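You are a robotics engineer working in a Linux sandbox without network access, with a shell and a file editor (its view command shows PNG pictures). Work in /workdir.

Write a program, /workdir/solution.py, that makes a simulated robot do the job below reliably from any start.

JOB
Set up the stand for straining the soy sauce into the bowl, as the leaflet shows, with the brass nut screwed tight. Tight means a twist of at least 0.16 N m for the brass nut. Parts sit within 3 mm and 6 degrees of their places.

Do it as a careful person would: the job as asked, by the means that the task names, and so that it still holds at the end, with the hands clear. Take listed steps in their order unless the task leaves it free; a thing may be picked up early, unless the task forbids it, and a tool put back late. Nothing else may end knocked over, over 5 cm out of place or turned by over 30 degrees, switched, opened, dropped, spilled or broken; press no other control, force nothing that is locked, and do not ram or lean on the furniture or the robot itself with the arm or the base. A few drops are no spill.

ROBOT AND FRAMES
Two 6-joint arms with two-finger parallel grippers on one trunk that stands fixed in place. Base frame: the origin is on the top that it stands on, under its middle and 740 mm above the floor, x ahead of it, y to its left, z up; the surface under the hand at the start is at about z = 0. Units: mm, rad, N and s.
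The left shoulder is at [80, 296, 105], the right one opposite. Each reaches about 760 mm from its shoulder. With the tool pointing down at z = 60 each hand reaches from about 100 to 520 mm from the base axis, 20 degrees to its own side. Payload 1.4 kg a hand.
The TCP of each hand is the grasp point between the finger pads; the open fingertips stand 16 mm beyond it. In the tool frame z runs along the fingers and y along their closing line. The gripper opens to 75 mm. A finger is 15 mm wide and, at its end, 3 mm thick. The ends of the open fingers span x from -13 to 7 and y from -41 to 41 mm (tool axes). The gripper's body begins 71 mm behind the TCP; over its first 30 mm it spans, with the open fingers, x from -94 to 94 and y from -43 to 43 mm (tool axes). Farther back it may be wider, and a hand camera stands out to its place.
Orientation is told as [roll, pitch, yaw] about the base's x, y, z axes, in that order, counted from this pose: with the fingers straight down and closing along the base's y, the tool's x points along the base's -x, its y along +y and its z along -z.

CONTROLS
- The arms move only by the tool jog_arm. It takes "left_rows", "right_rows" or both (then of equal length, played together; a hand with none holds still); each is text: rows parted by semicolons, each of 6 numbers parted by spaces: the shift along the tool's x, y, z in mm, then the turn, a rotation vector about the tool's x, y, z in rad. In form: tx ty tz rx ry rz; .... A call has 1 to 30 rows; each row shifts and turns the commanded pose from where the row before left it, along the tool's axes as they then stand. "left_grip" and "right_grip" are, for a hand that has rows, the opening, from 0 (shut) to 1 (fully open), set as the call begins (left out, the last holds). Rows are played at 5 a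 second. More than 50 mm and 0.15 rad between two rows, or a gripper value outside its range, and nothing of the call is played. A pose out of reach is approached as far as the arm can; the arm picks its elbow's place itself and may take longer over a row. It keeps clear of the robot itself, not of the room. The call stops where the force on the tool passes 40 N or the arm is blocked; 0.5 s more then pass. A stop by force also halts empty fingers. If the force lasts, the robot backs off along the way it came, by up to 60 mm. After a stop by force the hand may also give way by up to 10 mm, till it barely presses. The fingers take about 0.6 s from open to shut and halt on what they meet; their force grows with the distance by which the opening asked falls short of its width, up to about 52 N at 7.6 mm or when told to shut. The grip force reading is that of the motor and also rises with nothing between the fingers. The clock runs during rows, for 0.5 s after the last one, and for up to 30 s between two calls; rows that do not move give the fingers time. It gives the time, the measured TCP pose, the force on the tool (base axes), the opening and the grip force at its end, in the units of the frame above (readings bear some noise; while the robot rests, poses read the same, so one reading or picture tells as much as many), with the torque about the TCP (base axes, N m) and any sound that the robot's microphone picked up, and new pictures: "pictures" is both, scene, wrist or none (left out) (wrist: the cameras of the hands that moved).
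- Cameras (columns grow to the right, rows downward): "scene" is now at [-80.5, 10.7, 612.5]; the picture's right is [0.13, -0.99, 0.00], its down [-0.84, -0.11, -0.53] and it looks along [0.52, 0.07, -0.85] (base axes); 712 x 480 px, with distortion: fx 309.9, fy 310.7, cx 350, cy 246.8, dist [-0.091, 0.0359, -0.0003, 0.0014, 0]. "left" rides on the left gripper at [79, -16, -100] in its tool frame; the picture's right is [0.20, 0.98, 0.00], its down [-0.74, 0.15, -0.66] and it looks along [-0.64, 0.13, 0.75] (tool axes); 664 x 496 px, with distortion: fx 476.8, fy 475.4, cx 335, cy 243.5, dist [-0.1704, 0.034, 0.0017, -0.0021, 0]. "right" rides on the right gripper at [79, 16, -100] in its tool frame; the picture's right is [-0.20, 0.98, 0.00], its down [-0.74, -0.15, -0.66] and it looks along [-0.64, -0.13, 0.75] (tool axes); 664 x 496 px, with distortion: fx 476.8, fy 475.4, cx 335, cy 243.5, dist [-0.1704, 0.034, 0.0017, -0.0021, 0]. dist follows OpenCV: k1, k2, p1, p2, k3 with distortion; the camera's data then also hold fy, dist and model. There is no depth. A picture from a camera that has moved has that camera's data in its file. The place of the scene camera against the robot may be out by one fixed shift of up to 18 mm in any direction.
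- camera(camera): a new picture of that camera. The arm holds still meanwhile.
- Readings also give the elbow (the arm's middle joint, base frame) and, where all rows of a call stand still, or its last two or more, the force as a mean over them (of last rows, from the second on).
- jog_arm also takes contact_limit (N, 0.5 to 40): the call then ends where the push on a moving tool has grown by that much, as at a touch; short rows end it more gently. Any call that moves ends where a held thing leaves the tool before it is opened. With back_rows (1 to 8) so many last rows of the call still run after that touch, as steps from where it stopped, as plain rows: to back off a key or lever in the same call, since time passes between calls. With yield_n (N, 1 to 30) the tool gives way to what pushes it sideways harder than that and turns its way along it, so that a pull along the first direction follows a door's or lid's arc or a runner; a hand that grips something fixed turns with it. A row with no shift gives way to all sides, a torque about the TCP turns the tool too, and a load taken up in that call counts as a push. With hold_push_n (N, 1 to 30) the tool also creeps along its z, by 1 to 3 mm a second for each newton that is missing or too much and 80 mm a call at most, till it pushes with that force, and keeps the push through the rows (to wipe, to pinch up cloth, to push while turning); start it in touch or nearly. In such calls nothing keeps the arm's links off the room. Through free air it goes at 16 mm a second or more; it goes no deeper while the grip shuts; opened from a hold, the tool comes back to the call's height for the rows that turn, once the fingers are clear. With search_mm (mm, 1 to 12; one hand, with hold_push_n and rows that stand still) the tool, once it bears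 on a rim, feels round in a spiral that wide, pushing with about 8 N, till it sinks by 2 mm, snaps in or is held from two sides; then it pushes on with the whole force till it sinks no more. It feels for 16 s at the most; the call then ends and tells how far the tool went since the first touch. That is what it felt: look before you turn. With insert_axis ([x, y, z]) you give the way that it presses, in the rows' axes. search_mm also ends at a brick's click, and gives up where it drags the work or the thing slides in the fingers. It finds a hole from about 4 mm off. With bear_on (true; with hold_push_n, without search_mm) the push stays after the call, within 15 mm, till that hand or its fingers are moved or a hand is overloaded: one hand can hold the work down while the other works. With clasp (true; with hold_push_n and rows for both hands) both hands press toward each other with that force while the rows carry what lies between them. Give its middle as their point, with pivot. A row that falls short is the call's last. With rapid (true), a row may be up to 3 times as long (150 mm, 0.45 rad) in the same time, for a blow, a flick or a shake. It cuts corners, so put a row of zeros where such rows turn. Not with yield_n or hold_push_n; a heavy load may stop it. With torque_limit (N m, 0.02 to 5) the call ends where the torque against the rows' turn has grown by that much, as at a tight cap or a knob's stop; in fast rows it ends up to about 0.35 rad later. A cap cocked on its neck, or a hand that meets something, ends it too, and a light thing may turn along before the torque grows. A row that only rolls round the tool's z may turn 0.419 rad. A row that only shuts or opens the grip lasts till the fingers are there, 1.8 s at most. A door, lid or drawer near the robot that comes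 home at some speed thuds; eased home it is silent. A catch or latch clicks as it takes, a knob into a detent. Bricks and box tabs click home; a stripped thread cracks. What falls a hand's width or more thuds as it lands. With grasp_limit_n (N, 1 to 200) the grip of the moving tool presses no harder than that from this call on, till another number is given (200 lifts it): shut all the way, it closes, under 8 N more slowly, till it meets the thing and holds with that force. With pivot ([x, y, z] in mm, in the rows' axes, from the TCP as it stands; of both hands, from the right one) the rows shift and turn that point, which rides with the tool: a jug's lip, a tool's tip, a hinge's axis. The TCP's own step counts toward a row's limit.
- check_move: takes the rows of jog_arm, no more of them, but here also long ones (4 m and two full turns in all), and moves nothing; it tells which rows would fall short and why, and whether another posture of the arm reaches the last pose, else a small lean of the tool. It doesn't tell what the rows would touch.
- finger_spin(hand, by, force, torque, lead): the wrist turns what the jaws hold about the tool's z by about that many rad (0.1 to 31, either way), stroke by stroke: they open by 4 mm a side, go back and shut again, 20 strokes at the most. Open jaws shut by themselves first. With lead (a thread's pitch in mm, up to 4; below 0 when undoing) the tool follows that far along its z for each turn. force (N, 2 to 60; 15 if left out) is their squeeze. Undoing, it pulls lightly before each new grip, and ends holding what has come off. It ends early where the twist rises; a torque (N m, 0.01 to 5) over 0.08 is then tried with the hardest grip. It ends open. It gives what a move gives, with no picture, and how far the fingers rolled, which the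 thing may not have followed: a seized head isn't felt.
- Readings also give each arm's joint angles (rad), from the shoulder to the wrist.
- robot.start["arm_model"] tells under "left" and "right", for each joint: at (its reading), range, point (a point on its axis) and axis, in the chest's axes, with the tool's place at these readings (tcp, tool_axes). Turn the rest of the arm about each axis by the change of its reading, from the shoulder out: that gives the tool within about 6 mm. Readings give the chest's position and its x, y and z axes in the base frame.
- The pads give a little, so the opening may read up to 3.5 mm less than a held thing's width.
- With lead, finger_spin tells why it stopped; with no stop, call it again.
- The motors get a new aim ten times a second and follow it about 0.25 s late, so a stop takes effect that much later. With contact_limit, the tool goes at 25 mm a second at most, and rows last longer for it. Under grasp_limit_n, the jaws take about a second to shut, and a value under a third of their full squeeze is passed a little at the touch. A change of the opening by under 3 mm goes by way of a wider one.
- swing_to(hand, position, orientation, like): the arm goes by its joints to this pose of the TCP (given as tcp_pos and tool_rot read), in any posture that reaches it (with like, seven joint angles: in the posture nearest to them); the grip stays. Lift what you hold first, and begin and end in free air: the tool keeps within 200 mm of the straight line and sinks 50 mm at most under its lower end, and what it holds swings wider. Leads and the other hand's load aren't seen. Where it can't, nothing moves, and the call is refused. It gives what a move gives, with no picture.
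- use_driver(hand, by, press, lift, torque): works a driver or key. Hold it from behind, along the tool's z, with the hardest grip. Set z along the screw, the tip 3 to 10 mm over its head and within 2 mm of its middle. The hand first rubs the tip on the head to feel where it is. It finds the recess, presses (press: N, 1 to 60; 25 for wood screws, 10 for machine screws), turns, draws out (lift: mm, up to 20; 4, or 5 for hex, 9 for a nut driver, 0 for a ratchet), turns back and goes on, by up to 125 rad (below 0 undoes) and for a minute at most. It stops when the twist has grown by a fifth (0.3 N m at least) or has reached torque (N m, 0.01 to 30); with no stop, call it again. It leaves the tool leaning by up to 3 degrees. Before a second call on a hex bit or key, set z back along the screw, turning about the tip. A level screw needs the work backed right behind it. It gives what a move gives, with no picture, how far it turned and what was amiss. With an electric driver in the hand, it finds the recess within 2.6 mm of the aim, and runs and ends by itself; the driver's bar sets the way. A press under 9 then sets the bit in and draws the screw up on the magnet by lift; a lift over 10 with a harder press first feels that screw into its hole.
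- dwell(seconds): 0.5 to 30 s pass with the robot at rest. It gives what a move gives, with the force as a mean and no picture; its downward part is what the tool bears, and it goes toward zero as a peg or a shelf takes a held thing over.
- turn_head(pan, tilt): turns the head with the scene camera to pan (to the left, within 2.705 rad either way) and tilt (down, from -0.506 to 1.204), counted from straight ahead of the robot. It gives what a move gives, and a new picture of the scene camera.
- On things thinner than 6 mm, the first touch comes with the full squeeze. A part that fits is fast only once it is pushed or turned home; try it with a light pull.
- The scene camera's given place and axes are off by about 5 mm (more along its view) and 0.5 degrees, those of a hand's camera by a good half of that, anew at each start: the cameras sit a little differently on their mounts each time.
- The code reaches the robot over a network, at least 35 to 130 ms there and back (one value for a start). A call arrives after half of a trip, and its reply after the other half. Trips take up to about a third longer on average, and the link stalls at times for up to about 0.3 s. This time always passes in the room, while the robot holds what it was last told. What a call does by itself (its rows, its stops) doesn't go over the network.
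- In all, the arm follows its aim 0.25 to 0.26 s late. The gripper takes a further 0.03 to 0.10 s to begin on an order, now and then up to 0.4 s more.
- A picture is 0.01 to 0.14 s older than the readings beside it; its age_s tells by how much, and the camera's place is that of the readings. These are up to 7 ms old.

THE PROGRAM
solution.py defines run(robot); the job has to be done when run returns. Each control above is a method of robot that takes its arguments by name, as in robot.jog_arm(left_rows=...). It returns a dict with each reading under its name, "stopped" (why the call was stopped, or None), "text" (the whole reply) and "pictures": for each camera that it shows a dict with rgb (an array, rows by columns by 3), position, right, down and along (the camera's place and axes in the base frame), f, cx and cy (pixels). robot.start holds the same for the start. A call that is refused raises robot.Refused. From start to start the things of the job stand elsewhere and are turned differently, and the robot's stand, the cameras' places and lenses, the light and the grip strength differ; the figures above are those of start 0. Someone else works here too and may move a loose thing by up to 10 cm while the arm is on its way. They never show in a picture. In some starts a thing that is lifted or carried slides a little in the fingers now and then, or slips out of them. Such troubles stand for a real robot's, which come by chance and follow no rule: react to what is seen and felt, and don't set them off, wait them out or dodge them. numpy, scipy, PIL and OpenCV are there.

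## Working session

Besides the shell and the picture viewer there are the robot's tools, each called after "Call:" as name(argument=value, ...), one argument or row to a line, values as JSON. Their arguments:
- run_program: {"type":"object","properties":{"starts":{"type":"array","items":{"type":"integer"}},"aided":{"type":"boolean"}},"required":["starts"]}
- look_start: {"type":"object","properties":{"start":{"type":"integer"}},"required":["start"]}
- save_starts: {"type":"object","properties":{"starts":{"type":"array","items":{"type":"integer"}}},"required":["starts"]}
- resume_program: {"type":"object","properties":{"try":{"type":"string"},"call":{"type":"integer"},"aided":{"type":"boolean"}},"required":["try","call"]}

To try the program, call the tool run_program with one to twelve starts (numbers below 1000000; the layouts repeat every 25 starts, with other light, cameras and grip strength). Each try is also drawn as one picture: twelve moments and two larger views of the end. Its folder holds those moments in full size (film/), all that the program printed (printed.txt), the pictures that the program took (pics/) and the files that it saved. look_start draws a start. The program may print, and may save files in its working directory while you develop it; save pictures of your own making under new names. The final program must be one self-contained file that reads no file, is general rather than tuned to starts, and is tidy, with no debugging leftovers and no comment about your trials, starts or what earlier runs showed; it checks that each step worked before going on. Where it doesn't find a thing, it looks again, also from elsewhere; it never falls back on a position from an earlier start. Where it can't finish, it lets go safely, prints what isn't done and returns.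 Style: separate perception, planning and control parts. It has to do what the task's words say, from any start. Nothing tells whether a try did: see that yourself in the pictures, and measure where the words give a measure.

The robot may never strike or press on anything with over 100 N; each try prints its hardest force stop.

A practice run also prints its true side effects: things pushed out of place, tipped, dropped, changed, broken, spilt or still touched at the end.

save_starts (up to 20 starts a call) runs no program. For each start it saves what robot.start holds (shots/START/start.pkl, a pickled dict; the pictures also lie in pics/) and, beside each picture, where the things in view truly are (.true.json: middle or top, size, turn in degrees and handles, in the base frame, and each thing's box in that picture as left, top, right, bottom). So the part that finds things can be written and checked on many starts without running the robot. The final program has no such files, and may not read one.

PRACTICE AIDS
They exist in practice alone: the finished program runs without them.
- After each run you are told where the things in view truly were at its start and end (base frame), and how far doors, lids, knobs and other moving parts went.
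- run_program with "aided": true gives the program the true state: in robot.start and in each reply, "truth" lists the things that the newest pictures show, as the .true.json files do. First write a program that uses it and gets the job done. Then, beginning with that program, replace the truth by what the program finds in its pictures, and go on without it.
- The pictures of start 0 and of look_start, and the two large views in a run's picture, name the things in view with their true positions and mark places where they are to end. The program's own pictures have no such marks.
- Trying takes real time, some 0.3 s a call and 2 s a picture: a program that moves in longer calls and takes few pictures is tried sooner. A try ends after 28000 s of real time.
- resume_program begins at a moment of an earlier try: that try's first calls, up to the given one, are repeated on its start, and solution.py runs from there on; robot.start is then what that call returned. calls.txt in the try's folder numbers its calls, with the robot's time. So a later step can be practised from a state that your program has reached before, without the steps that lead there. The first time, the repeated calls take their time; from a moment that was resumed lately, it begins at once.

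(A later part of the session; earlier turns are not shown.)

Call:
run_program(
  starts=[800,802,803,804,806,809,811,812,816,818,820,824],
)

```text
start 800: the program ran to its end; ended at 1106 s after 620 calls; force stops 0; side effects: none; picture: runs/042_start800/film.png
truly, at the start (base frame, mm): catch bowl middle [133.0, -111.0, 21.0], turned -105.0 degrees; square post middle [450.0, 235.0, 113.0], turned -90.0 degrees; ring arm middle [359.0, 466.0, 29.0], turned 22.0 degrees; steel funnel middle [465.0, -66.0, 47.0], turned 143.0 degrees; gauze disc middle [451.0, -296.0, 24.0], turned 18.0 degrees; red spacer middle [496.0, 170.0, 10.0], turned -70.0 degrees; ring arm middle [363.0, 315.0, 30.0], turned -90.0 degrees; strainer cup middle [280.0, -116.0, 30.0], turned 90.0 degrees; seed basket middle [240.0, -355.0, 17.0], turned -18.0 degrees; brass nut middle [240.0, 325.0, 17.0], turned 39.0 degrees; teal t-shirt middle [437.0, -435.0, 41.0]; blue board middle [365.0, -180.0, 16.0], turned -90.0 degrees; green board middle [365.0, 320.0, 17.0], turned -90.0 degrees; washing tub middle [445.0, -440.0, 35.0], turned 0.0 degrees; slate base middle [360.0, 70.0, 30.0], turned -90.0 degrees; blue straining cloth middle [591.0, 332.0, 15.0]
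truly, at the end (base frame, mm): catch bowl middle [324.0, 71.0, 41.0], turned -76.0 degrees; square post middle [429.0, 70.0, 125.0], turned -90.0 degrees; ring arm middle [366.0, 70.0, 191.0], turned -90.0 degrees; steel funnel middle [325.0, 70.0, 89.0], turned 154.0 degrees; gauze disc middle [325.0, 69.0, 129.0], turned 85.0 degrees; red spacer middle [429.0, 70.0, 160.0], turned 0.0 degrees; ring arm middle [367.0, 70.0, 127.0], turned -90.0 degrees; strainer cup middle [324.0, 43.0, 170.0], turned -88.0 degrees; seed basket middle [324.0, 72.0, 194.0], turned 90.0 degrees; brass nut middle [428.0, 70.0, 223.0], turned -43.0 degrees

start 802: the program ran to its end; ended at 1128 s after 649 calls; force stops 0; side effects: none; picture: runs/042_start802/film.png
truly, at the start (base frame, mm): catch bowl middle [438.0, -262.0, 29.0], turned 14.0 degrees; square post middle [434.0, 246.0, 113.0], turned -88.0 degrees; ring arm middle [348.0, 432.0, 30.0], turned -82.0 degrees; steel funnel middle [458.0, -57.0, 47.0], turned -14.0 degrees; gauze disc middle [364.0, -84.0, 24.0], turned 24.0 degrees; red spacer middle [228.0, 166.0, 12.0], turned 89.0 degrees; ring arm middle [343.0, 323.0, 30.0], turned -88.0 degrees; strainer cup middle [194.0, -178.0, 22.0], turned -144.0 degrees; seed basket middle [315.0, -288.0, 25.0], turned -55.0 degrees; brass nut middle [206.0, 85.0, 9.0], turned 40.0 degrees; green board middle [346.0, 328.0, 17.0], turned -88.0 degrees; blue board middle [365.0, -180.0, 16.0], turned -90.0 degrees; teal t-shirt middle [437.0, -435.0, 41.0]; washing tub middle [445.0, -440.0, 35.0], turned 0.0 degrees; slate base middle [360.0, 70.0, 30.0], turned -90.0 degrees; straining stand leaflet middle [618.0, -104.0, 133.0], turned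 -88.0 degrees
truly, at the end (base frame, mm): catch bowl middle [326.0, 69.0, 41.0], turned 69.0 degrees; square post middle [429.0, 70.0, 125.0], turned -90.0 degrees; ring arm middle [366.0, 70.0, 191.0], turned -90.0 degrees; steel funnel middle [326.0, 70.0, 89.0], turned 3.0 degrees; gauze disc middle [326.0, 70.0, 129.0], turned 22.0 degrees; red spacer middle [429.0, 70.0, 160.0], turned -90.0 degrees; ring arm middle [367.0, 70.0, 127.0], turned -90.0 degrees; strainer cup middle [324.0, 42.0, 170.0], turned -90.0 degrees; seed basket middle [324.0, 71.0, 194.0], turned 19.0 degrees; brass nut middle [428.0, 70.0, 223.0], turned 97.0 degrees
gauze disc: it seems 2.4 mm and 4 degrees off its seat

start 803: the program ran to its end; ended at 1210 s after 688 calls; force stops 0; side effects: none; picture: runs/042_start803/film.png
truly, at the start (base frame, mm): catch bowl middle [426.0, -319.0, 29.0], turned 39.0 degrees; square post middle [441.0, 139.0, 113.0], turned -86.0 degrees; ring arm middle [378.0, 360.0, 29.0], turned 103.0 degrees; steel funnel middle [454.0, -182.0, 47.0], turned -175.0 degrees; gauze disc middle [159.0, -139.0, 16.0], turned 32.0 degrees; red spacer middle [215.0, -15.0, 10.0], turned 13.0 degrees; ring arm middle [348.0, 213.0, 30.0], turned -86.0 degrees; strainer cup middle [303.0, -243.0, 30.0], turned -103.0 degrees; seed basket middle [221.0, -403.0, 22.0], turned -164.0 degrees; brass nut middle [369.0, 101.0, 17.0], turned -119.0 degrees; blue board middle [365.0, -280.0, 16.0], turned -90.0 degrees; green board middle [350.0, 218.0, 17.0], turned -86.0 degrees; blue straining cloth middle [591.0, 232.0, 15.0]; straining stand leaflet middle [620.0, -220.0, 133.0], turned -90.0 degrees; teal t-shirt middle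 [437.0, -535.0, 41.0]; washing tub middle [445.0, -540.0, 35.0], turned 0.0 degrees
truly, at the end (base frame, mm): catch bowl middle [326.0, -30.0, 41.0], turned 79.0 degrees; square post middle [429.0, -30.0, 125.0], turned -90.0 degrees; ring arm middle [367.0, -30.0, 127.0], turned -90.0 degrees; steel funnel middle [326.0, -30.0, 89.0], turned 89.0 degrees; gauze disc middle [326.0, -30.0, 129.0], turned 64.0 degrees; red spacer middle [429.0, -29.0, 160.0], turned -90.0 degrees; ring arm middle [366.0, -29.0, 191.0], turned -90.0 degrees; strainer cup middle [325.0, -57.0, 170.0], turned -90.0 degrees; seed basket middle [324.0, -28.0, 194.0], turned -32.0 degrees; brass nut middle [428.0, -29.0, 223.0], turned -167.0 degrees

start 804: the program ran to its end; ended at 1235 s after 677 calls; force stops 0; side effects: none; picture: runs/042_start804/film.png
truly, at the start (base frame, mm): catch bowl middle [393.0, -350.0, 29.0], turned 90.0 degrees; square post middle [450.0, 135.0, 113.0], turned -90.0 degrees; ring arm middle [318.0, 362.0, 30.0], turned 145.0 degrees; steel funnel middle [186.0, -87.0, 39.0], turned -157.0 degrees; gauze disc middle [191.0, 26.0, 16.0], turned -47.0 degrees; red spacer middle [447.0, 80.0, 15.0], turned -80.0 degrees; ring arm middle [363.0, 215.0, 30.0], turned -90.0 degrees; strainer cup middle [373.0, -208.0, 30.0], turned 179.0 degrees; seed basket middle [162.0, -241.0, 17.0], turned -54.0 degrees; brass nut middle [240.0, 105.0, 17.0], turned -32.0 degrees; blue board middle [374.0, -291.0, 16.0], turned -89.0 degrees; green board middle [365.0, 220.0, 17.0], turned -90.0 degrees; blue straining cloth middle [591.0, 232.0, 15.0]; straining stand leaflet middle [624.0, -217.0, 133.0], turned -89.0 degrees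; teal t-shirt middle [437.0, -535.0, 41.0]; washing tub middle [445.0, -540.0, 35.0], turned 0.0 degrees
truly, at the end (base frame, mm): catch bowl middle [325.0, -28.0, 41.0], turned 162.0 degrees; square post middle [429.0, -30.0, 125.0], turned -90.0 degrees; ring arm middle [366.0, -30.0, 191.0], turned -90.0 degrees; steel funnel middle [326.0, -30.0, 89.0], turned 64.0 degrees; gauze disc middle [326.0, -30.0, 129.0], turned -72.0 degrees; red spacer middle [429.0, -30.0, 160.0], turned -90.0 degrees; ring arm middle [367.0, -30.0, 127.0], turned -90.0 degrees; strainer cup middle [322.0, -59.0, 170.0], turned -91.0 degrees; seed basket middle [322.0, -31.0, 194.0], turned 20.0 degrees; brass nut middle [428.0, -30.0, 223.0], turned -56.0 degrees
cup: the right arm was stopped: stopped in row 5 (right hand): the held thing left the tool; the commanded pose is now the measured one

start 806: the program ran to its end; ended at 1199 s after 705 calls; force stops 0; side effects: none; picture: runs/042_start806/film.png
truly, at the start (base frame, mm): catch bowl middle [420.0, -435.0, 29.0], turned -90.0 degrees; square post middle [450.0, 35.0, 113.0], turned -90.0 degrees; ring arm middle [295.0, 228.0, 30.0], turned -69.0 degrees; steel funnel middle [140.0, -433.0, 39.0], turned 177.0 degrees; gauze disc middle [324.0, -332.0, 24.0], turned 74.0 degrees; red spacer middle [319.0, 14.0, 18.0], turned 149.0 degrees; ring arm middle [201.0, 45.0, 27.0], turned -34.0 degrees; strainer cup middle [176.0, -247.0, 22.0], turned 71.0 degrees; seed basket middle [316.0, -410.0, 25.0], turned 5.0 degrees; brass nut middle [478.0, 304.0, 9.0], turned -136.0 degrees; blue board middle [365.0, -380.0, 16.0], turned -90.0 degrees; slate base middle [360.0, -130.0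, 30.0], turned -90.0 degrees; green board middle [365.0, 120.0, 17.0], turned -90.0 degrees; straining stand leaflet middle [620.0, -320.0, 133.0], turned -90.0 degrees; white muslin middle [631.0, 327.0, 17.0]; blue straining cloth middle [591.0, 132.0, 15.0]
truly, at the end (base frame, mm): catch bowl middle [326.0, -130.0, 41.0], turned -40.0 degrees; square post middle [429.0, -130.0, 125.0], turned -90.0 degrees; ring arm middle [367.0, -130.0, 127.0], turned -90.0 degrees; steel funnel middle [326.0, -130.0, 89.0], turned -135.0 degrees; gauze disc middle [326.0, -130.0, 129.0], turned 102.0 degrees; red spacer middle [429.0, -130.0, 160.0], turned 90.0 degrees; ring arm middle [366.0, -130.0, 191.0], turned -90.0 degrees; strainer cup middle [324.0, -160.0, 170.0], turned -90.0 degrees; seed basket middle [325.0, -132.0, 194.0], turned 63.0 degrees; brass nut middle [428.0, -130.0, 223.0], turned 170.0 degrees

start 809: the program ran to its end; ended at 1201 s after 675 calls; force stops 0; side effects: none; picture: runs/042_start809/film.png
truly, at the start (base frame, mm): catch bowl middle [437.0, -299.0, 29.0], turned -104.0 degrees; square post middle [450.0, 135.0, 113.0], turned -90.0 degrees; ring arm middle [365.0, 330.0, 30.0], turned -74.0 degrees; steel funnel middle [374.0, -169.0, 47.0], turned -157.0 degrees; gauze disc middle [160.0, -257.0, 16.0], turned -3.0 degrees; red spacer middle [250.0, 138.0, 18.0], turned -93.0 degrees; ring arm middle [363.0, 215.0, 30.0], turned -90.0 degrees; strainer cup middle [206.0, -153.0, 22.0], turned 2.0 degrees; seed basket middle [236.0, -403.0, 25.0], turned 27.0 degrees; brass nut middle [198.0, 92.0, 9.0], turned 79.0 degrees; blue board middle [365.0, -280.0, 16.0], turned -90.0 degrees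; green board middle [365.0, 220.0, 17.0], turned -90.0 degrees; blue straining cloth middle [591.0, 232.0, 15.0]; straining stand leaflet middle [622.0, -215.0, 133.0], turned -89.0 degrees; teal t-shirt middle [437.0, -535.0, 41.0]; washing tub middle [445.0, -540.0, 35.0], turned 0.0 degrees
truly, at the end (base frame, mm): catch bowl middle [323.0, -30.0, 41.0], turned -61.0 degrees; square post middle [429.0, -30.0, 125.0], turned -90.0 degrees; ring arm middle [366.0, -30.0, 191.0], turned -90.0 degrees; steel funnel middle [326.0, -30.0, 89.0], turned 96.0 degrees; gauze disc middle [326.0, -31.0, 129.0], turned -149.0 degrees; red spacer middle [428.0, -30.0, 160.0], turned -180.0 degrees; ring arm middle [367.0, -30.0, 127.0], turned -90.0 degrees; strainer cup middle [325.0, -58.0, 170.0], turned -90.0 degrees; seed basket middle [325.0, -30.0, 194.0], turned 134.0 degrees; brass nut middle [428.0, -30.0, 223.0], turned 37.0 degrees

start 811: the program ran to its end; ended at 1208 s after 659 calls; force stops 0; side effects: none; picture: runs/042_start811/film.png
truly, at the start (base frame, mm): catch bowl middle [426.0, -521.0, 29.0], turned 171.0 degrees; square post middle [437.0, -15.0, 113.0], turned -90.0 degrees; ring arm middle [323.0, 265.0, 22.0], turned -125.0 degrees; steel funnel middle [432.0, -328.0, 47.0], turned 14.0 degrees; gauze disc middle [186.0, -222.0, 16.0], turned -135.0 degrees; red spacer middle [525.0, -94.0, 10.0], turned -68.0 degrees; ring arm middle [217.0, 83.0, 30.0], turned -115.0 degrees; strainer cup middle [245.0, -354.0, 34.0], turned -19.0 degrees; seed basket middle [243.0, -558.0, 25.0], turned -114.0 degrees; brass nut middle [179.0, -115.0, 9.0], turned -173.0 degrees; slate base middle [360.0, -180.0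, 30.0], turned -90.0 degrees; blue board middle [365.0, -430.0, 16.0], turned -90.0 degrees; straining stand leaflet middle [620.0, -370.0, 133.0], turned -90.0 degrees; white muslin middle [631.0, 277.0, 17.0]; green board middle [351.0, 69.0, 17.0], turned -90.0 degrees; blue straining cloth middle [591.0, 82.0, 15.0]
truly, at the end (base frame, mm): catch bowl middle [326.0, -180.0, 41.0], turned -147.0 degrees; square post middle [429.0, -180.0, 125.0], turned -90.0 degrees; ring arm middle [366.0, -179.0, 191.0], turned -90.0 degrees; steel funnel middle [326.0, -179.0, 89.0], turned -76.0 degrees; gauze disc middle [324.0, -179.0, 129.0], turned 150.0 degrees; red spacer middle [429.0, -179.0, 160.0], turned -90.0 degrees; ring arm middle [367.0, -179.0, 127.0], turned -90.0 degrees; strainer cup middle [324.0, -207.0, 170.0], turned -91.0 degrees; seed basket middle [324.0, -179.0, 194.0], turned -26.0 degrees; brass nut middle [428.0, -179.0, 223.0], turned 114.0 degrees

start 812: the program ran to its end; ended at 1194 s after 666 calls; force stops 0; side effects: none; picture: runs/042_start812/film.png
truly, at the start (base frame, mm): catch bowl middle [399.0, -358.0, 29.0], turned -4.0 degrees; square post middle [450.0, 135.0, 113.0], turned -90.0 degrees; ring arm middle [189.0, 169.0, 22.0], turned -2.0 degrees; steel funnel middle [455.0, -160.0, 47.0], turned 138.0 degrees; red spacer middle [372.0, 72.0, 13.0], turned 24.0 degrees; ring arm middle [363.0, 215.0, 30.0], turned -90.0 degrees; strainer cup middle [182.0, -264.0, 22.0], turned -19.0 degrees; seed basket middle [475.0, -260.0, 25.0], turned -57.0 degrees; brass nut middle [346.0, 317.0, 17.0], turned 4.0 degrees; blue board middle [365.0, -280.0, 16.0], turned -90.0 degrees;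 green board middle [365.0, 220.0, 17.0], turned -90.0 degrees; straining stand leaflet middle [620.0, -220.0, 133.0], turned -90.0 degrees; blue straining cloth middle [591.0, 232.0, 15.0]; teal t-shirt middle [437.0, -535.0, 41.0]; washing tub middle [445.0, -540.0, 35.0], turned 0.0 degrees; slate base middle [360.0, -30.0, 30.0], turned -90.0 degrees
truly, at the end (base frame, mm): catch bowl middle [325.0, -30.0, 41.0], turned 61.0 degrees; square post middle [429.0, -29.0, 125.0], turned -90.0 degrees; ring arm middle [366.0, -29.0, 191.0], turned -90.0 degrees; steel funnel middle [326.0, -30.0, 89.0], turned 159.0 degrees; gauze disc middle [326.0, -30.0, 129.0], turned -42.0 degrees; red spacer middle [429.0, -29.0, 160.0], turned 90.0 degrees; ring arm middle [367.0, -30.0, 127.0], turned -90.0 degrees; strainer cup middle [325.0, -58.0, 171.0], turned -89.0 degrees; seed basket middle [324.0, -29.0, 194.0], turned -11.0 degrees; brass nut middle [428.0, -29.0, 223.0], turned -75.0 degrees

start 816: the program ran to its end; ended at 1130 s after 626 calls; force stops 0; side effects: none; picture: runs/042_start816/film.png
truly, at the start (base frame, mm): catch bowl middle [354.0, -318.0, 29.0], turned 116.0 degrees; square post middle [400.0, 185.0, 113.0], turned -90.0 degrees; ring arm middle [313.0, 355.0, 30.0], turned -90.0 degrees; steel funnel middle [415.0, -170.0, 47.0], turned 17.0 degrees; gauze disc middle [297.0, -109.0, 24.0], turned 163.0 degrees; red spacer middle [190.0, 226.0, 18.0], turned 139.0 degrees; ring arm middle [313.0, 265.0, 30.0], turned -90.0 degrees; strainer cup middle [125.0, -106.0, 22.0], turned 139.0 degrees; seed basket middle [221.0, -230.0, 25.0], turned -19.0 degrees; brass nut middle [274.0, 146.0, 17.0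], turned -43.0 degrees; green board middle [315.0, 270.0, 17.0], turned -90.0 degrees; blue board middle [315.0, -230.0, 16.0], turned -90.0 degrees; blue straining cloth middle [541.0, 282.0, 15.0]; teal t-shirt middle [387.0, -485.0, 41.0]; straining stand leaflet middle [570.0, -154.0, 133.0], turned -89.0 degrees; washing tub middle [395.0, -490.0, 35.0], turned 0.0 degrees
truly, at the end (base frame, mm): catch bowl middle [275.0, 19.0, 41.0], turned -174.0 degrees; square post middle [379.0, 20.0, 125.0], turned -90.0 degrees; ring arm middle [316.0, 20.0, 191.0], turned -90.0 degrees; steel funnel middle [274.0, 20.0, 89.0], turned 49.0 degrees; gauze disc middle [272.0, 20.0, 129.0], turned -175.0 degrees; red spacer middle [379.0, 20.0, 160.0], turned 90.0 degrees; ring arm middle [317.0, 20.0, 127.0], turned -90.0 degrees; strainer cup middle [274.0, -9.0, 170.0], turned -91.0 degrees; seed basket middle [275.0, 20.0, 194.0], turned 22.0 degrees; brass nut middle [378.0, 20.0, 223.0], turned -15.0 degrees; green board middle [315.0, 270.0, 17.0], turned -90.0 degrees

start 818: the program ran to its end; ended at 1219 s after 657 calls; force stops 0; side effects: none; picture: runs/042_start818/film.png
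truly, at the start (base frame, mm): catch bowl middle [435.0, -351.0, 29.0], turned 77.0 degrees; square post middle [450.0, 135.0, 113.0], turned -90.0 degrees; ring arm middle [310.0, 394.0, 27.0], turned -164.0 degrees; steel funnel middle [446.0, -160.0, 47.0], turned -144.0 degrees; gauze disc middle [319.0, -187.0, 24.0], turned 173.0 degrees; red spacer middle [204.0, 90.0, 10.0], turned 19.0 degrees; ring arm middle [304.0, 186.0, 30.0], turned -13.0 degrees; seed basket middle [255.0, -299.0, 25.0], turned 105.0 degrees; brass nut middle [182.0, -209.0, 9.0], turned 152.0 degrees; blue board middle [365.0, -280.0, 16.0], turned -90.0 degrees; green board middle [365.0, 220.0, 17.0], turned -90.0 degrees; straining stand leaflet middle [620.0, -220.0, 133.0], turned -90.0 degrees; blue straining cloth middle [591.0, 232.0, 15.0]; teal t-shirt middle [437.0, -535.0, 41.0]; washing tub middle [445.0, -540.0, 35.0], turned 0.0 degrees; slate base middle [360.0, -30.0, 30.0], turned -90.0 degrees
truly, at the end (base frame, mm): catch bowl middle [327.0, -30.0, 41.0], turned 133.0 degrees; square post middle [429.0, -30.0, 125.0], turned -90.0 degrees; ring arm middle [367.0, -30.0, 127.0], turned -90.0 degrees; steel funnel middle [326.0, -30.0, 89.0], turned -99.0 degrees; gauze disc middle [326.0, -30.0, 129.0], turned -141.0 degrees; red spacer middle [429.0, -30.0, 160.0], turned -90.0 degrees; ring arm middle [366.0, -30.0, 191.0], turned -90.0 degrees; strainer cup middle [325.0, -59.0, 170.0], turned -90.0 degrees; seed basket middle [325.0, -30.0, 194.0], turned -179.0 degrees; brass nut middle [428.0, -30.0, 223.0], turned -172.0 degrees
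cup: it is not where it was

start 820: the program ran to its end; ended at 1075 s after 611 calls; force stops 0; side effects: none; picture: runs/042_start820/film.png
truly, at the start (base frame, mm): catch bowl middle [406.0, -259.0, 29.0], turned 79.0 degrees; square post middle [447.0, 257.0, 113.0], turned -86.0 degrees; ring arm middle [306.0, 436.0, 30.0], turned -65.0 degrees; steel funnel middle [479.0, -93.0, 47.0], turned 3.0 degrees; gauze disc middle [182.0, -220.0, 16.0], turned 111.0 degrees; red spacer middle [221.0, 36.0, 10.0], turned -155.0 degrees; ring arm middle [277.0, 236.0, 30.0], turned -76.0 degrees; strainer cup middle [244.0, -125.0, 33.0], turned 8.0 degrees; seed basket middle [283.0, -290.0, 25.0], turned -25.0 degrees; brass nut middle [161.0, -45.0, 9.0], turned -104.0 degrees; green board middle [357.0, 336.0, 17.0], turned -86.0 degrees; blue board middle [365.0, -180.0, 16.0], turned -90.0 degrees; teal t-shirt middle [437.0, -435.0, 41.0]; washing tub middle [445.0, -440.0, 35.0], turned 0.0 degrees; slate base middle [360.0, 70.0, 30.0], turned -90.0 degrees; straining stand leaflet middle [620.0, -120.0, 133.0], turned -90.0 degrees
truly, at the end (base frame, mm): catch bowl middle [325.0, 69.0, 41.0], turned 140.0 degrees; ring arm middle [366.0, 70.0, 191.0], turned -90.0 degrees; steel funnel middle [324.0, 70.0, 89.0], turned 24.0 degrees; gauze disc middle [322.0, 71.0, 129.0], turned 151.0 degrees; red spacer middle [429.0, 70.0, 160.0], turned -90.0 degrees; ring arm middle [367.0, 70.0, 127.0], turned -90.0 degrees; strainer cup middle [324.0, 41.0, 170.0], turned -91.0 degrees; seed basket middle [325.0, 71.0, 194.0], turned 65.0 degrees; brass nut middle [428.0, 70.0, 223.0], turned -58.0 degrees

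start 824: the program ran to its end; ended at 1828 s after 908 calls; force stops 0; side effects: none; picture: runs/042_start824/film.png
truly, at the start (base frame, mm): catch bowl middle [317.0, -359.0, 29.0], turned 129.0 degrees; square post middle [445.0, 136.0, 113.0], turned -90.0 degrees; ring arm middle [444.0, 396.0, 27.0], turned -179.0 degrees; steel funnel middle [470.0, -210.0, 47.0], turned 33.0 degrees; gauze disc middle [353.0, -180.0, 24.0], turned 84.0 degrees; red spacer middle [361.0, 375.0, 12.0], turned -16.0 degrees; ring arm middle [358.0, 216.0, 30.0], turned -90.0 degrees; strainer cup middle [280.0, -216.0, 30.0], turned 90.0 degrees; seed basket middle [127.0, -188.0, 17.0], turned -26.0 degrees; brass nut middle [270.0, 69.0, 15.0], turned -5.0 degrees; blue board middle [365.0, -280.0, 16.0], turned -90.0 degrees; green board middle [360.0, 221.0, 17.0], turned -90.0 degrees; blue straining cloth middle [591.0, 232.0, 15.0]; straining stand leaflet middle [626.0, -209.0, 133.0], turned -90.0 degrees; teal t-shirt middle [437.0, -535.0, 41.0]; washing tub middle [445.0, -540.0, 35.0], turned 0.0 degrees
truly, at the end (base frame, mm): catch bowl middle [324.0, -30.0, 41.0], turned -160.0 degrees; square post middle [429.0, -30.0, 125.0], turned -90.0 degrees; ring arm middle [367.0, -30.0, 127.0], turned -90.0 degrees; steel funnel middle [324.0, -31.0, 89.0], turned -68.0 degrees; gauze disc middle [323.0, -30.0, 129.0], turned 168.0 degrees; red spacer middle [429.0, -30.0, 160.0], turned 180.0 degrees; ring arm middle [366.0, -30.0, 191.0], turned -90.0 degrees; strainer cup middle [280.0, -216.0, 30.0], turned 90.0 degrees; seed basket middle [127.0, -188.0, 17.0], turned -26.0 degrees; brass nut middle [429.0, -30.0, 222.0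], turned -60.0 degrees
gauze disc: it has moved too far in the fingers
nut: it is not seen on the stud
nut: it was not found
nut: it was not found
nut: it was not found
nut: it was not found
nut: it was not found
nut: it was not found
nut: it was not found
nut: it was not found
nut: it was not found
Stopped: the nut could not be fitted.  Not done: nut, cup, basket.
```

View /workdir/runs/042_start824/film.png

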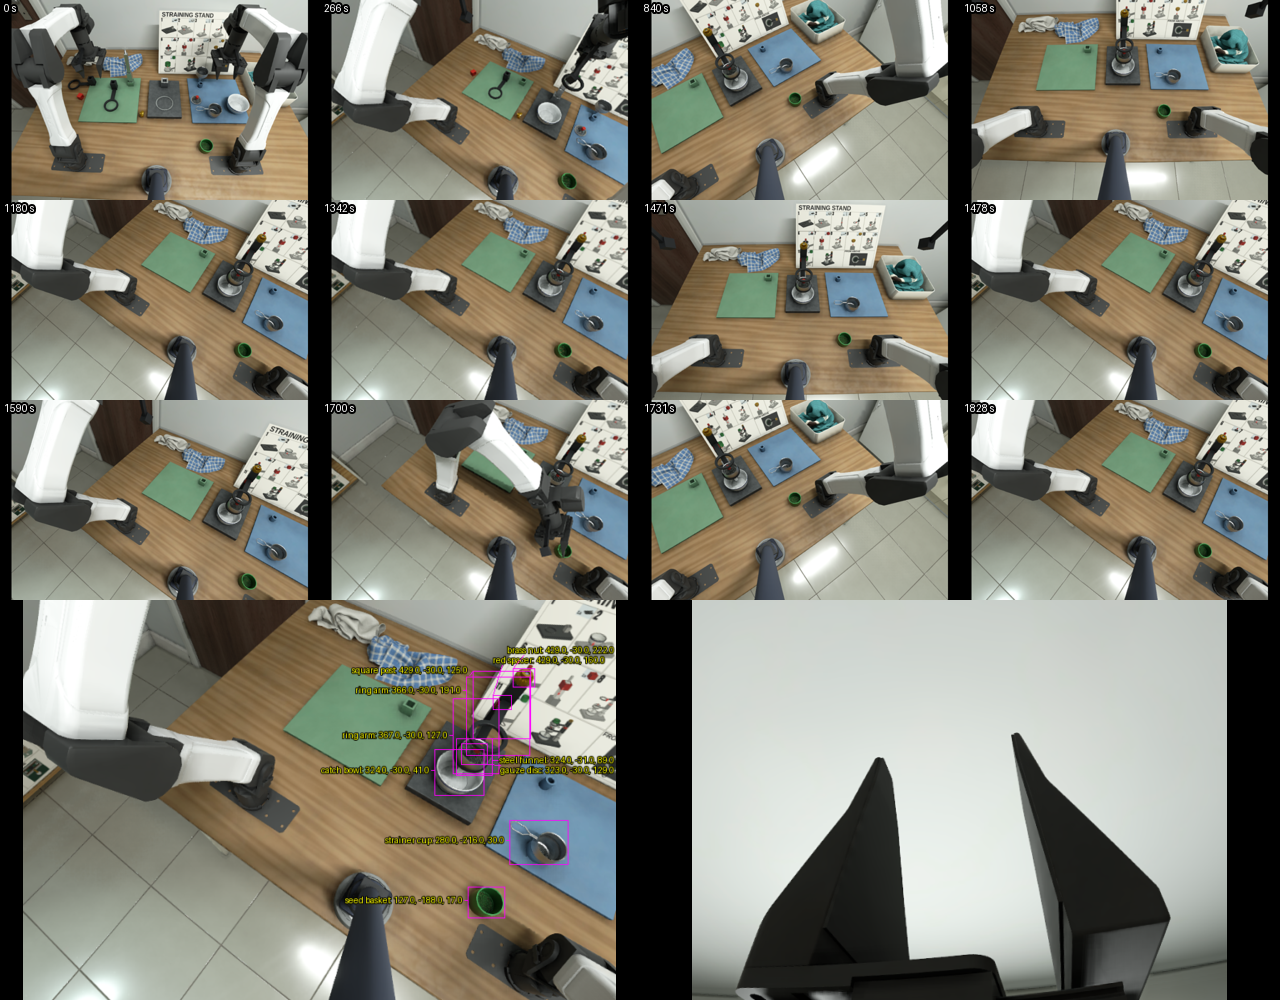

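```bash
cd /workdir; ls runs/042_start824 | head; ls runs/042_start824/pics | grep png | tr '\n' ' '; cut -c1-110 runs/042_start824/calls.txt | sed -n '400,660p' | grep -n "camera\|torque\|turn_head" | awk '{print}' | head -120
```

```text
calls.txt
film
film.png
pics
printed.txt
solution.py
000_left.png 000_right.png 000_scene.png 008_left.png 010_left.png 012_right.png 014_right.png 015_scene.png 016_scene.png 017_scene.png 020_left.png 022_left.png 027_right.png 029_right.png 034_right.png 036_right.png 039_right.png 042_left.png 044_left.png 047_left.png 049_left.png 055_right.png 057_right.png 059_right.png 063_right.png 066_right.png 070_left.png 072_left.png 075_right.png 076_left.png 078_right.png 079_left.png 082_right.png 083_left.png 085_right.png 086_left.png 088_right.png 089_left.png 094_right.png 095_left.png 100_left.png 102_left.png 107_left.png 110_left.png 113_left.png 116_right.png 119_right.png 121_left.png 122_right.png 124_left.png 125_right.png 128_left.png 129_right.png 131_left.png 132_right.png 136_left.png 137_right.png 142_left.png 144_left.png 146_left.png 150_left.png 154_left.png 160_left.png 165_right.png 167_right.png 174_right.png 177_right.png 181_right.png 184_left.png 185_left.png 187_right.png 188_left.png 190_right.png 191_left.png 194_right.png 195_left.png 197_right.png 198_left.png 200_right.png 201_left.png 203_right.png 204_left.png 208_right.png 209_left.png 214_right.png 216_right.png 218_right.png 221_right.png 226_right.png 230_left.png 232_left.png 234_right.png 235_left.png 237_right.png 238_left.png 240_right.png 241_left.png 243_right.png 244_left.png 247_right.png 248_left.png 250_right.png 251_left.png 253_right.png 254_left.png 257_right.png 258_left.png 262_right.png 263_left.png 264_right.png 265_left.png 269_right.png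 270_left.png 275_right.png 277_right.png 281_right.png 284_right.png 286_right.png 289_left.png 292_left.png 294_right.png 295_left.png 297_right.png 298_left.png 300_right.png 301_left.png 303_right.png 304_left.png 307_right.png 308_left.png 311_right.png 312_left.png 315_right.png 316_left.png 320_right.png 321_left.png 323_right.png 325_right.png 328_right.png 331_left.png 333_left.png 335_right.png 336_left.png 338_right.png 339_left.png 341_right.png 342_left.png 344_right.png 345_left.png 350_right.png 351_left.png 355_left.png 357_left.png 360_left.png 364_left.png 368_left.png 371_right.png 374_right.png 376_left.png 377_right.png 379_left.png 380_right.png 383_left.png 384_right.png 386_left.png 387_right.png 389_left.png 390_right.png 392_left.png 393_right.png 397_left.png 398_right.png 402_right.png 404_right.png 409_right.png 414_right.png 416_right.png 419_left.png 421_left.png 423_right.png 424_left.png 426_right.png 427_left.png 430_right.png 431_left.png 433_right.png 434_left.png 436_right.png 437_left.png 439_right.png 440_left.png 442_right.png 443_left.png 446_right.png 447_left.png 450_right.png 451_left.png 456_right.png 457_left.png 462_left.png 464_left.png 467_left.png 470_left.png 472_left.png 478_left.png 480_left.png 484_left.png 486_left.png 492_left.png 496_left.png 499_left.png 502_right.png 504_right.png 506_left.png 507_right.png 510_left.png 511_right.png 513_left.png 514_right.png 516_left.png 517_right.png 524_right.png 526_right.png 528_left.png 530_left.png 534_scene.png 535_scene.png 536_scene.png 538_left.png 540_scene.png 541_scene.png 542_scene.png 544_left.png 546_left.png 548_right.png 550_left.png 552_left.png 554_right.png 556_left.png 558_left.png 560_right.png 563_right.png 566_left.png 568_left.png 570_left.png 572_right.png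 575_right.png 580_left.png 582_scene.png 583_scene.png 584_scene.png 585_scene.png 586_scene.png 587_scene.png 589_left.png 591_left.png 593_right.png 595_left.png 597_right.png 599_left.png 601_right.png 603_right.png 605_left.png 607_right.png 609_right.png 611_left.png 614_right.png 616_left.png 618_right.png 620_left.png 622_left.png 626_left.png 629_scene.png 630_scene.png 631_scene.png 632_scene.png 633_scene.png 634_scene.png 636_left.png 638_left.png 640_left.png 642_right.png 644_left.png 646_right.png 648_left.png 650_right.png 652_right.png 654_left.png 656_right.png 658_right.png 660_left.png 663_right.png 665_left.png 667_right.png 669_left.png 671_left.png 675_left.png 677_scene.png 678_scene.png 679_scene.png 681_left.png 684_scene.png 685_scene.png 686_scene.png 688_left.png 690_left.png 692_left.png 694_left.png 696_left.png 698_left.png 700_right.png 702_right.png 704_right.png 706_left.png 708_right.png 710_left.png 712_right.png 714_left.png 716_left.png 721_left.png 723_scene.png 724_scene.png 725_scene.png 726_scene.png 727_scene.png 728_scene.png 730_left.png 732_left.png 734_left.png 736_left.png 738_left.png 740_left.png 742_right.png 744_left.png 746_right.png 748_right.png 750_right.png 752_left.png 754_left.png 756_left.png 758_right.png 760_left.png 762_left.png 767_left.png 770_scene.png 771_scene.png 772_scene.png 774_left.png 776_left.png 778_scene.png 779_scene.png 780_scene.png 782_left.png 784_left.png 786_left.png 788_left.png 790_right.png 792_left.png 794_right.png 796_right.png 798_right.png 800_left.png 802_left.png 804_left.png 806_right.png 808_left.png 811_left.png 816_left.png 818_scene.png 819_scene.png 820_scene.png 821_scene.png 822_scene.png 823_scene.png 825_left.png 827_left.png 829_left.png 832_left.png 834_left.png 836_right.png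 838_right.png 840_right.png 842_right.png 844_right.png 846_left.png 849_left.png 851_right.png 853_right.png 855_left.png 857_left.png 860_left.png 862_left.png 866_left.png 869_scene.png 870_scene.png 871_scene.png 873_left.png 875_left.png 877_scene.png 878_scene.png 879_scene.png 881_left.png 883_right.png 885_left.png 887_right.png 889_right.png 891_right.png 893_left.png 896_left.png 898_right.png 900_right.png 902_right.png 904_left.png 906_right.png 908_left.png 910_left.png 912_left.png 917_left.png 919_scene.png 920_scene.png 921_scene.png 923_left.png 925_scene.png 926_scene.png 927_scene.png 929_left.png 931_left.png 934_left.png 937_left.png 939_right.png 941_right.png 943_right.png 945_right.png 947_right.png 949_left.png 951_left.png 953_right.png 956_right.png 958_left.png 960_left.png 962_left.png 964_left.png 3:402 647.9 s camera
4:403 648.4 s camera
7:406 655.1 s camera
8:407 655.6 s camera
12:411 659.5 s camera
13:412 660.0 s camera
17:416 702.6 s camera
19:418 704.9 s camera
22:421 707.7 s camera
25:424 711.6 s camera
27:426 714.6 s camera
33:432 721.4 s camera
35:434 726.5 s camera
38:437 732.8 s camera
40:439 734.8 s camera
46:445 740.5 s camera
50:449 745.2 s camera
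53:452 755.4 s camera
56:455 762.5 s camera
58:457 765.4 s camera
60:459 768.7 s camera
61:460 769.5 s camera
63:462 772.7 s camera
64:463 773.5 s camera
66:465 776.6 s camera
67:466 777.5 s camera
69:468 780.7 s camera
70:469 781.6 s camera
77:476 796.8 s camera
79:478 802.2 s camera
81:480 807.7 s camera
83:482 810.5 s camera
86:485 822.5 s turn_head
87:486 824.0 s turn_head
88:487 825.5 s turn_head
90:489 831.9 s camera
92:491 840.3 s turn_head
93:492 841.8 s turn_head
94:493 843.3 s turn_head
96:495 849.1 s camera
98:497 852.2 s camera
100:499 857.4 s camera
102:501 860.4 s camera
104:503 863.1 s camera
106:505 866.4 s camera
108:507 869.9 s camera
110:509 874.3 s camera
112:511 876.8 s camera
115:514 887.4 s camera
117:516 890.5 s camera
119:518 897.1 s camera
121:520 903.9 s camera
123:522 909.0 s camera
126:525 920.5 s camera
130:529 937.7 s camera
132:531 947.3 s turn_head
133:532 948.9 s turn_head
134:533 950.4 s turn_head
135:534 953.4 s turn_head
136:535 954.9 s turn_head
137:536 956.4 s turn_head
139:538 963.0 s camera
141:540 966.3 s camera
143:542 971.7 s camera
145:544 974.4 s camera
147:546 978.8 s camera
149:548 981.9 s camera
151:550 987.2 s camera
153:552 994.1 s camera
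155:554 996.5 s camera
157:556 1000.6 s camera
159:558 1003.8 s camera
161:560 1006.3 s camera
163:562 1012.9 s camera
165:564 1015.4 s camera
167:566 1018.1 s camera
169:568 1020.5 s camera
171:570 1023.1 s camera
175:574 1039.5 s camera
178:577 1050.5 s turn_head
179:578 1052.0 s turn_head
180:579 1053.5 s turn_head
181:580 1056.7 s turn_head
182:581 1058.2 s turn_head
183:582 1059.7 s turn_head
185:584 1066.0 s camera
187:586 1070.2 s camera
189:588 1073.6 s camera
191:590 1078.8 s camera
193:592 1081.7 s camera
195:594 1085.7 s camera
197:596 1089.0 s camera
199:598 1094.0 s camera
201:600 1100.8 s camera
203:602 1103.2 s camera
205:604 1107.3 s camera
207:606 1110.7 s camera
209:608 1113.1 s camera
211:610 1119.9 s camera
213:612 1122.6 s camera
215:614 1124.8 s camera
217:616 1127.6 s camera
219:618 1130.5 s camera
223:622 1147.6 s camera
225:624 1156.7 s turn_head
226:625 1158.2 s turn_head
227:626 1159.7 s turn_head
229:628 1166.1 s camera
232:631 1177.4 s turn_head
233:632 1178.9 s turn_head
234:633 1180.4 s turn_head
236:635 1186.1 s camera
238:637 1189.7 s camera
240:639 1192.9 s camera
242:641 1196.1 s camera
244:643 1198.7 s camera
246:645 1203.1 s camera
248:647 1208.2 s camera
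250:649 1212.0 s camera
252:651 1218.6 s camera
```

```bash
cd /workdir/runs/042_start824/pics; python3 - <<'EOF'
from PIL import Image, ImageDraw
fs='502_right 504_right 506_left 507_right 510_left 511_right 513_left 514_right 516_left 517_right 524_right 526_right 528_left 530_left'.split()
fs=fs[2:]
M=Image.new('RGB',(4*498,3*372))
for i,f in enumerate(fs):
    im=Image.open(f+'.png').resize((498,372)); ImageDraw.Draw(im).text((4,4),f,fill='red'); M.paste(im,(i%4*498,i//4*372))
M.save('/workdir/view/n824.png')
EOF
cut -c1-200 ../calls.txt | sed -n '455,486p'
```

```text
455 762.5 s camera
456 765.3 s jog_arm
457 765.4 s camera
458 768.6 s jog_arm
459 768.7 s camera
460 769.5 s camera
461 772.6 s jog_arm
462 772.7 s camera
463 773.5 s camera
464 776.5 s jog_arm
465 776.6 s camera
466 777.5 s camera
467 780.7 s jog_arm
468 780.7 s camera
469 781.6 s camera
470 783.3 s jog_arm
471 784.3 s jog_arm
472 785.9 s jog_arm
473 790.2 s jog_arm
474 792.2 s jog_arm
475 796.7 s jog_arm
476 796.8 s camera
477 802.1 s jog_arm
478 802.2 s camera
479 807.7 s jog_arm
480 807.7 s camera
481 810.5 s jog_arm
482 810.5 s camera
483 816.2 s jog_arm
484 820.6 s jog_arm
485 822.5 s turn_head
486 824.0 s turn_head
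```

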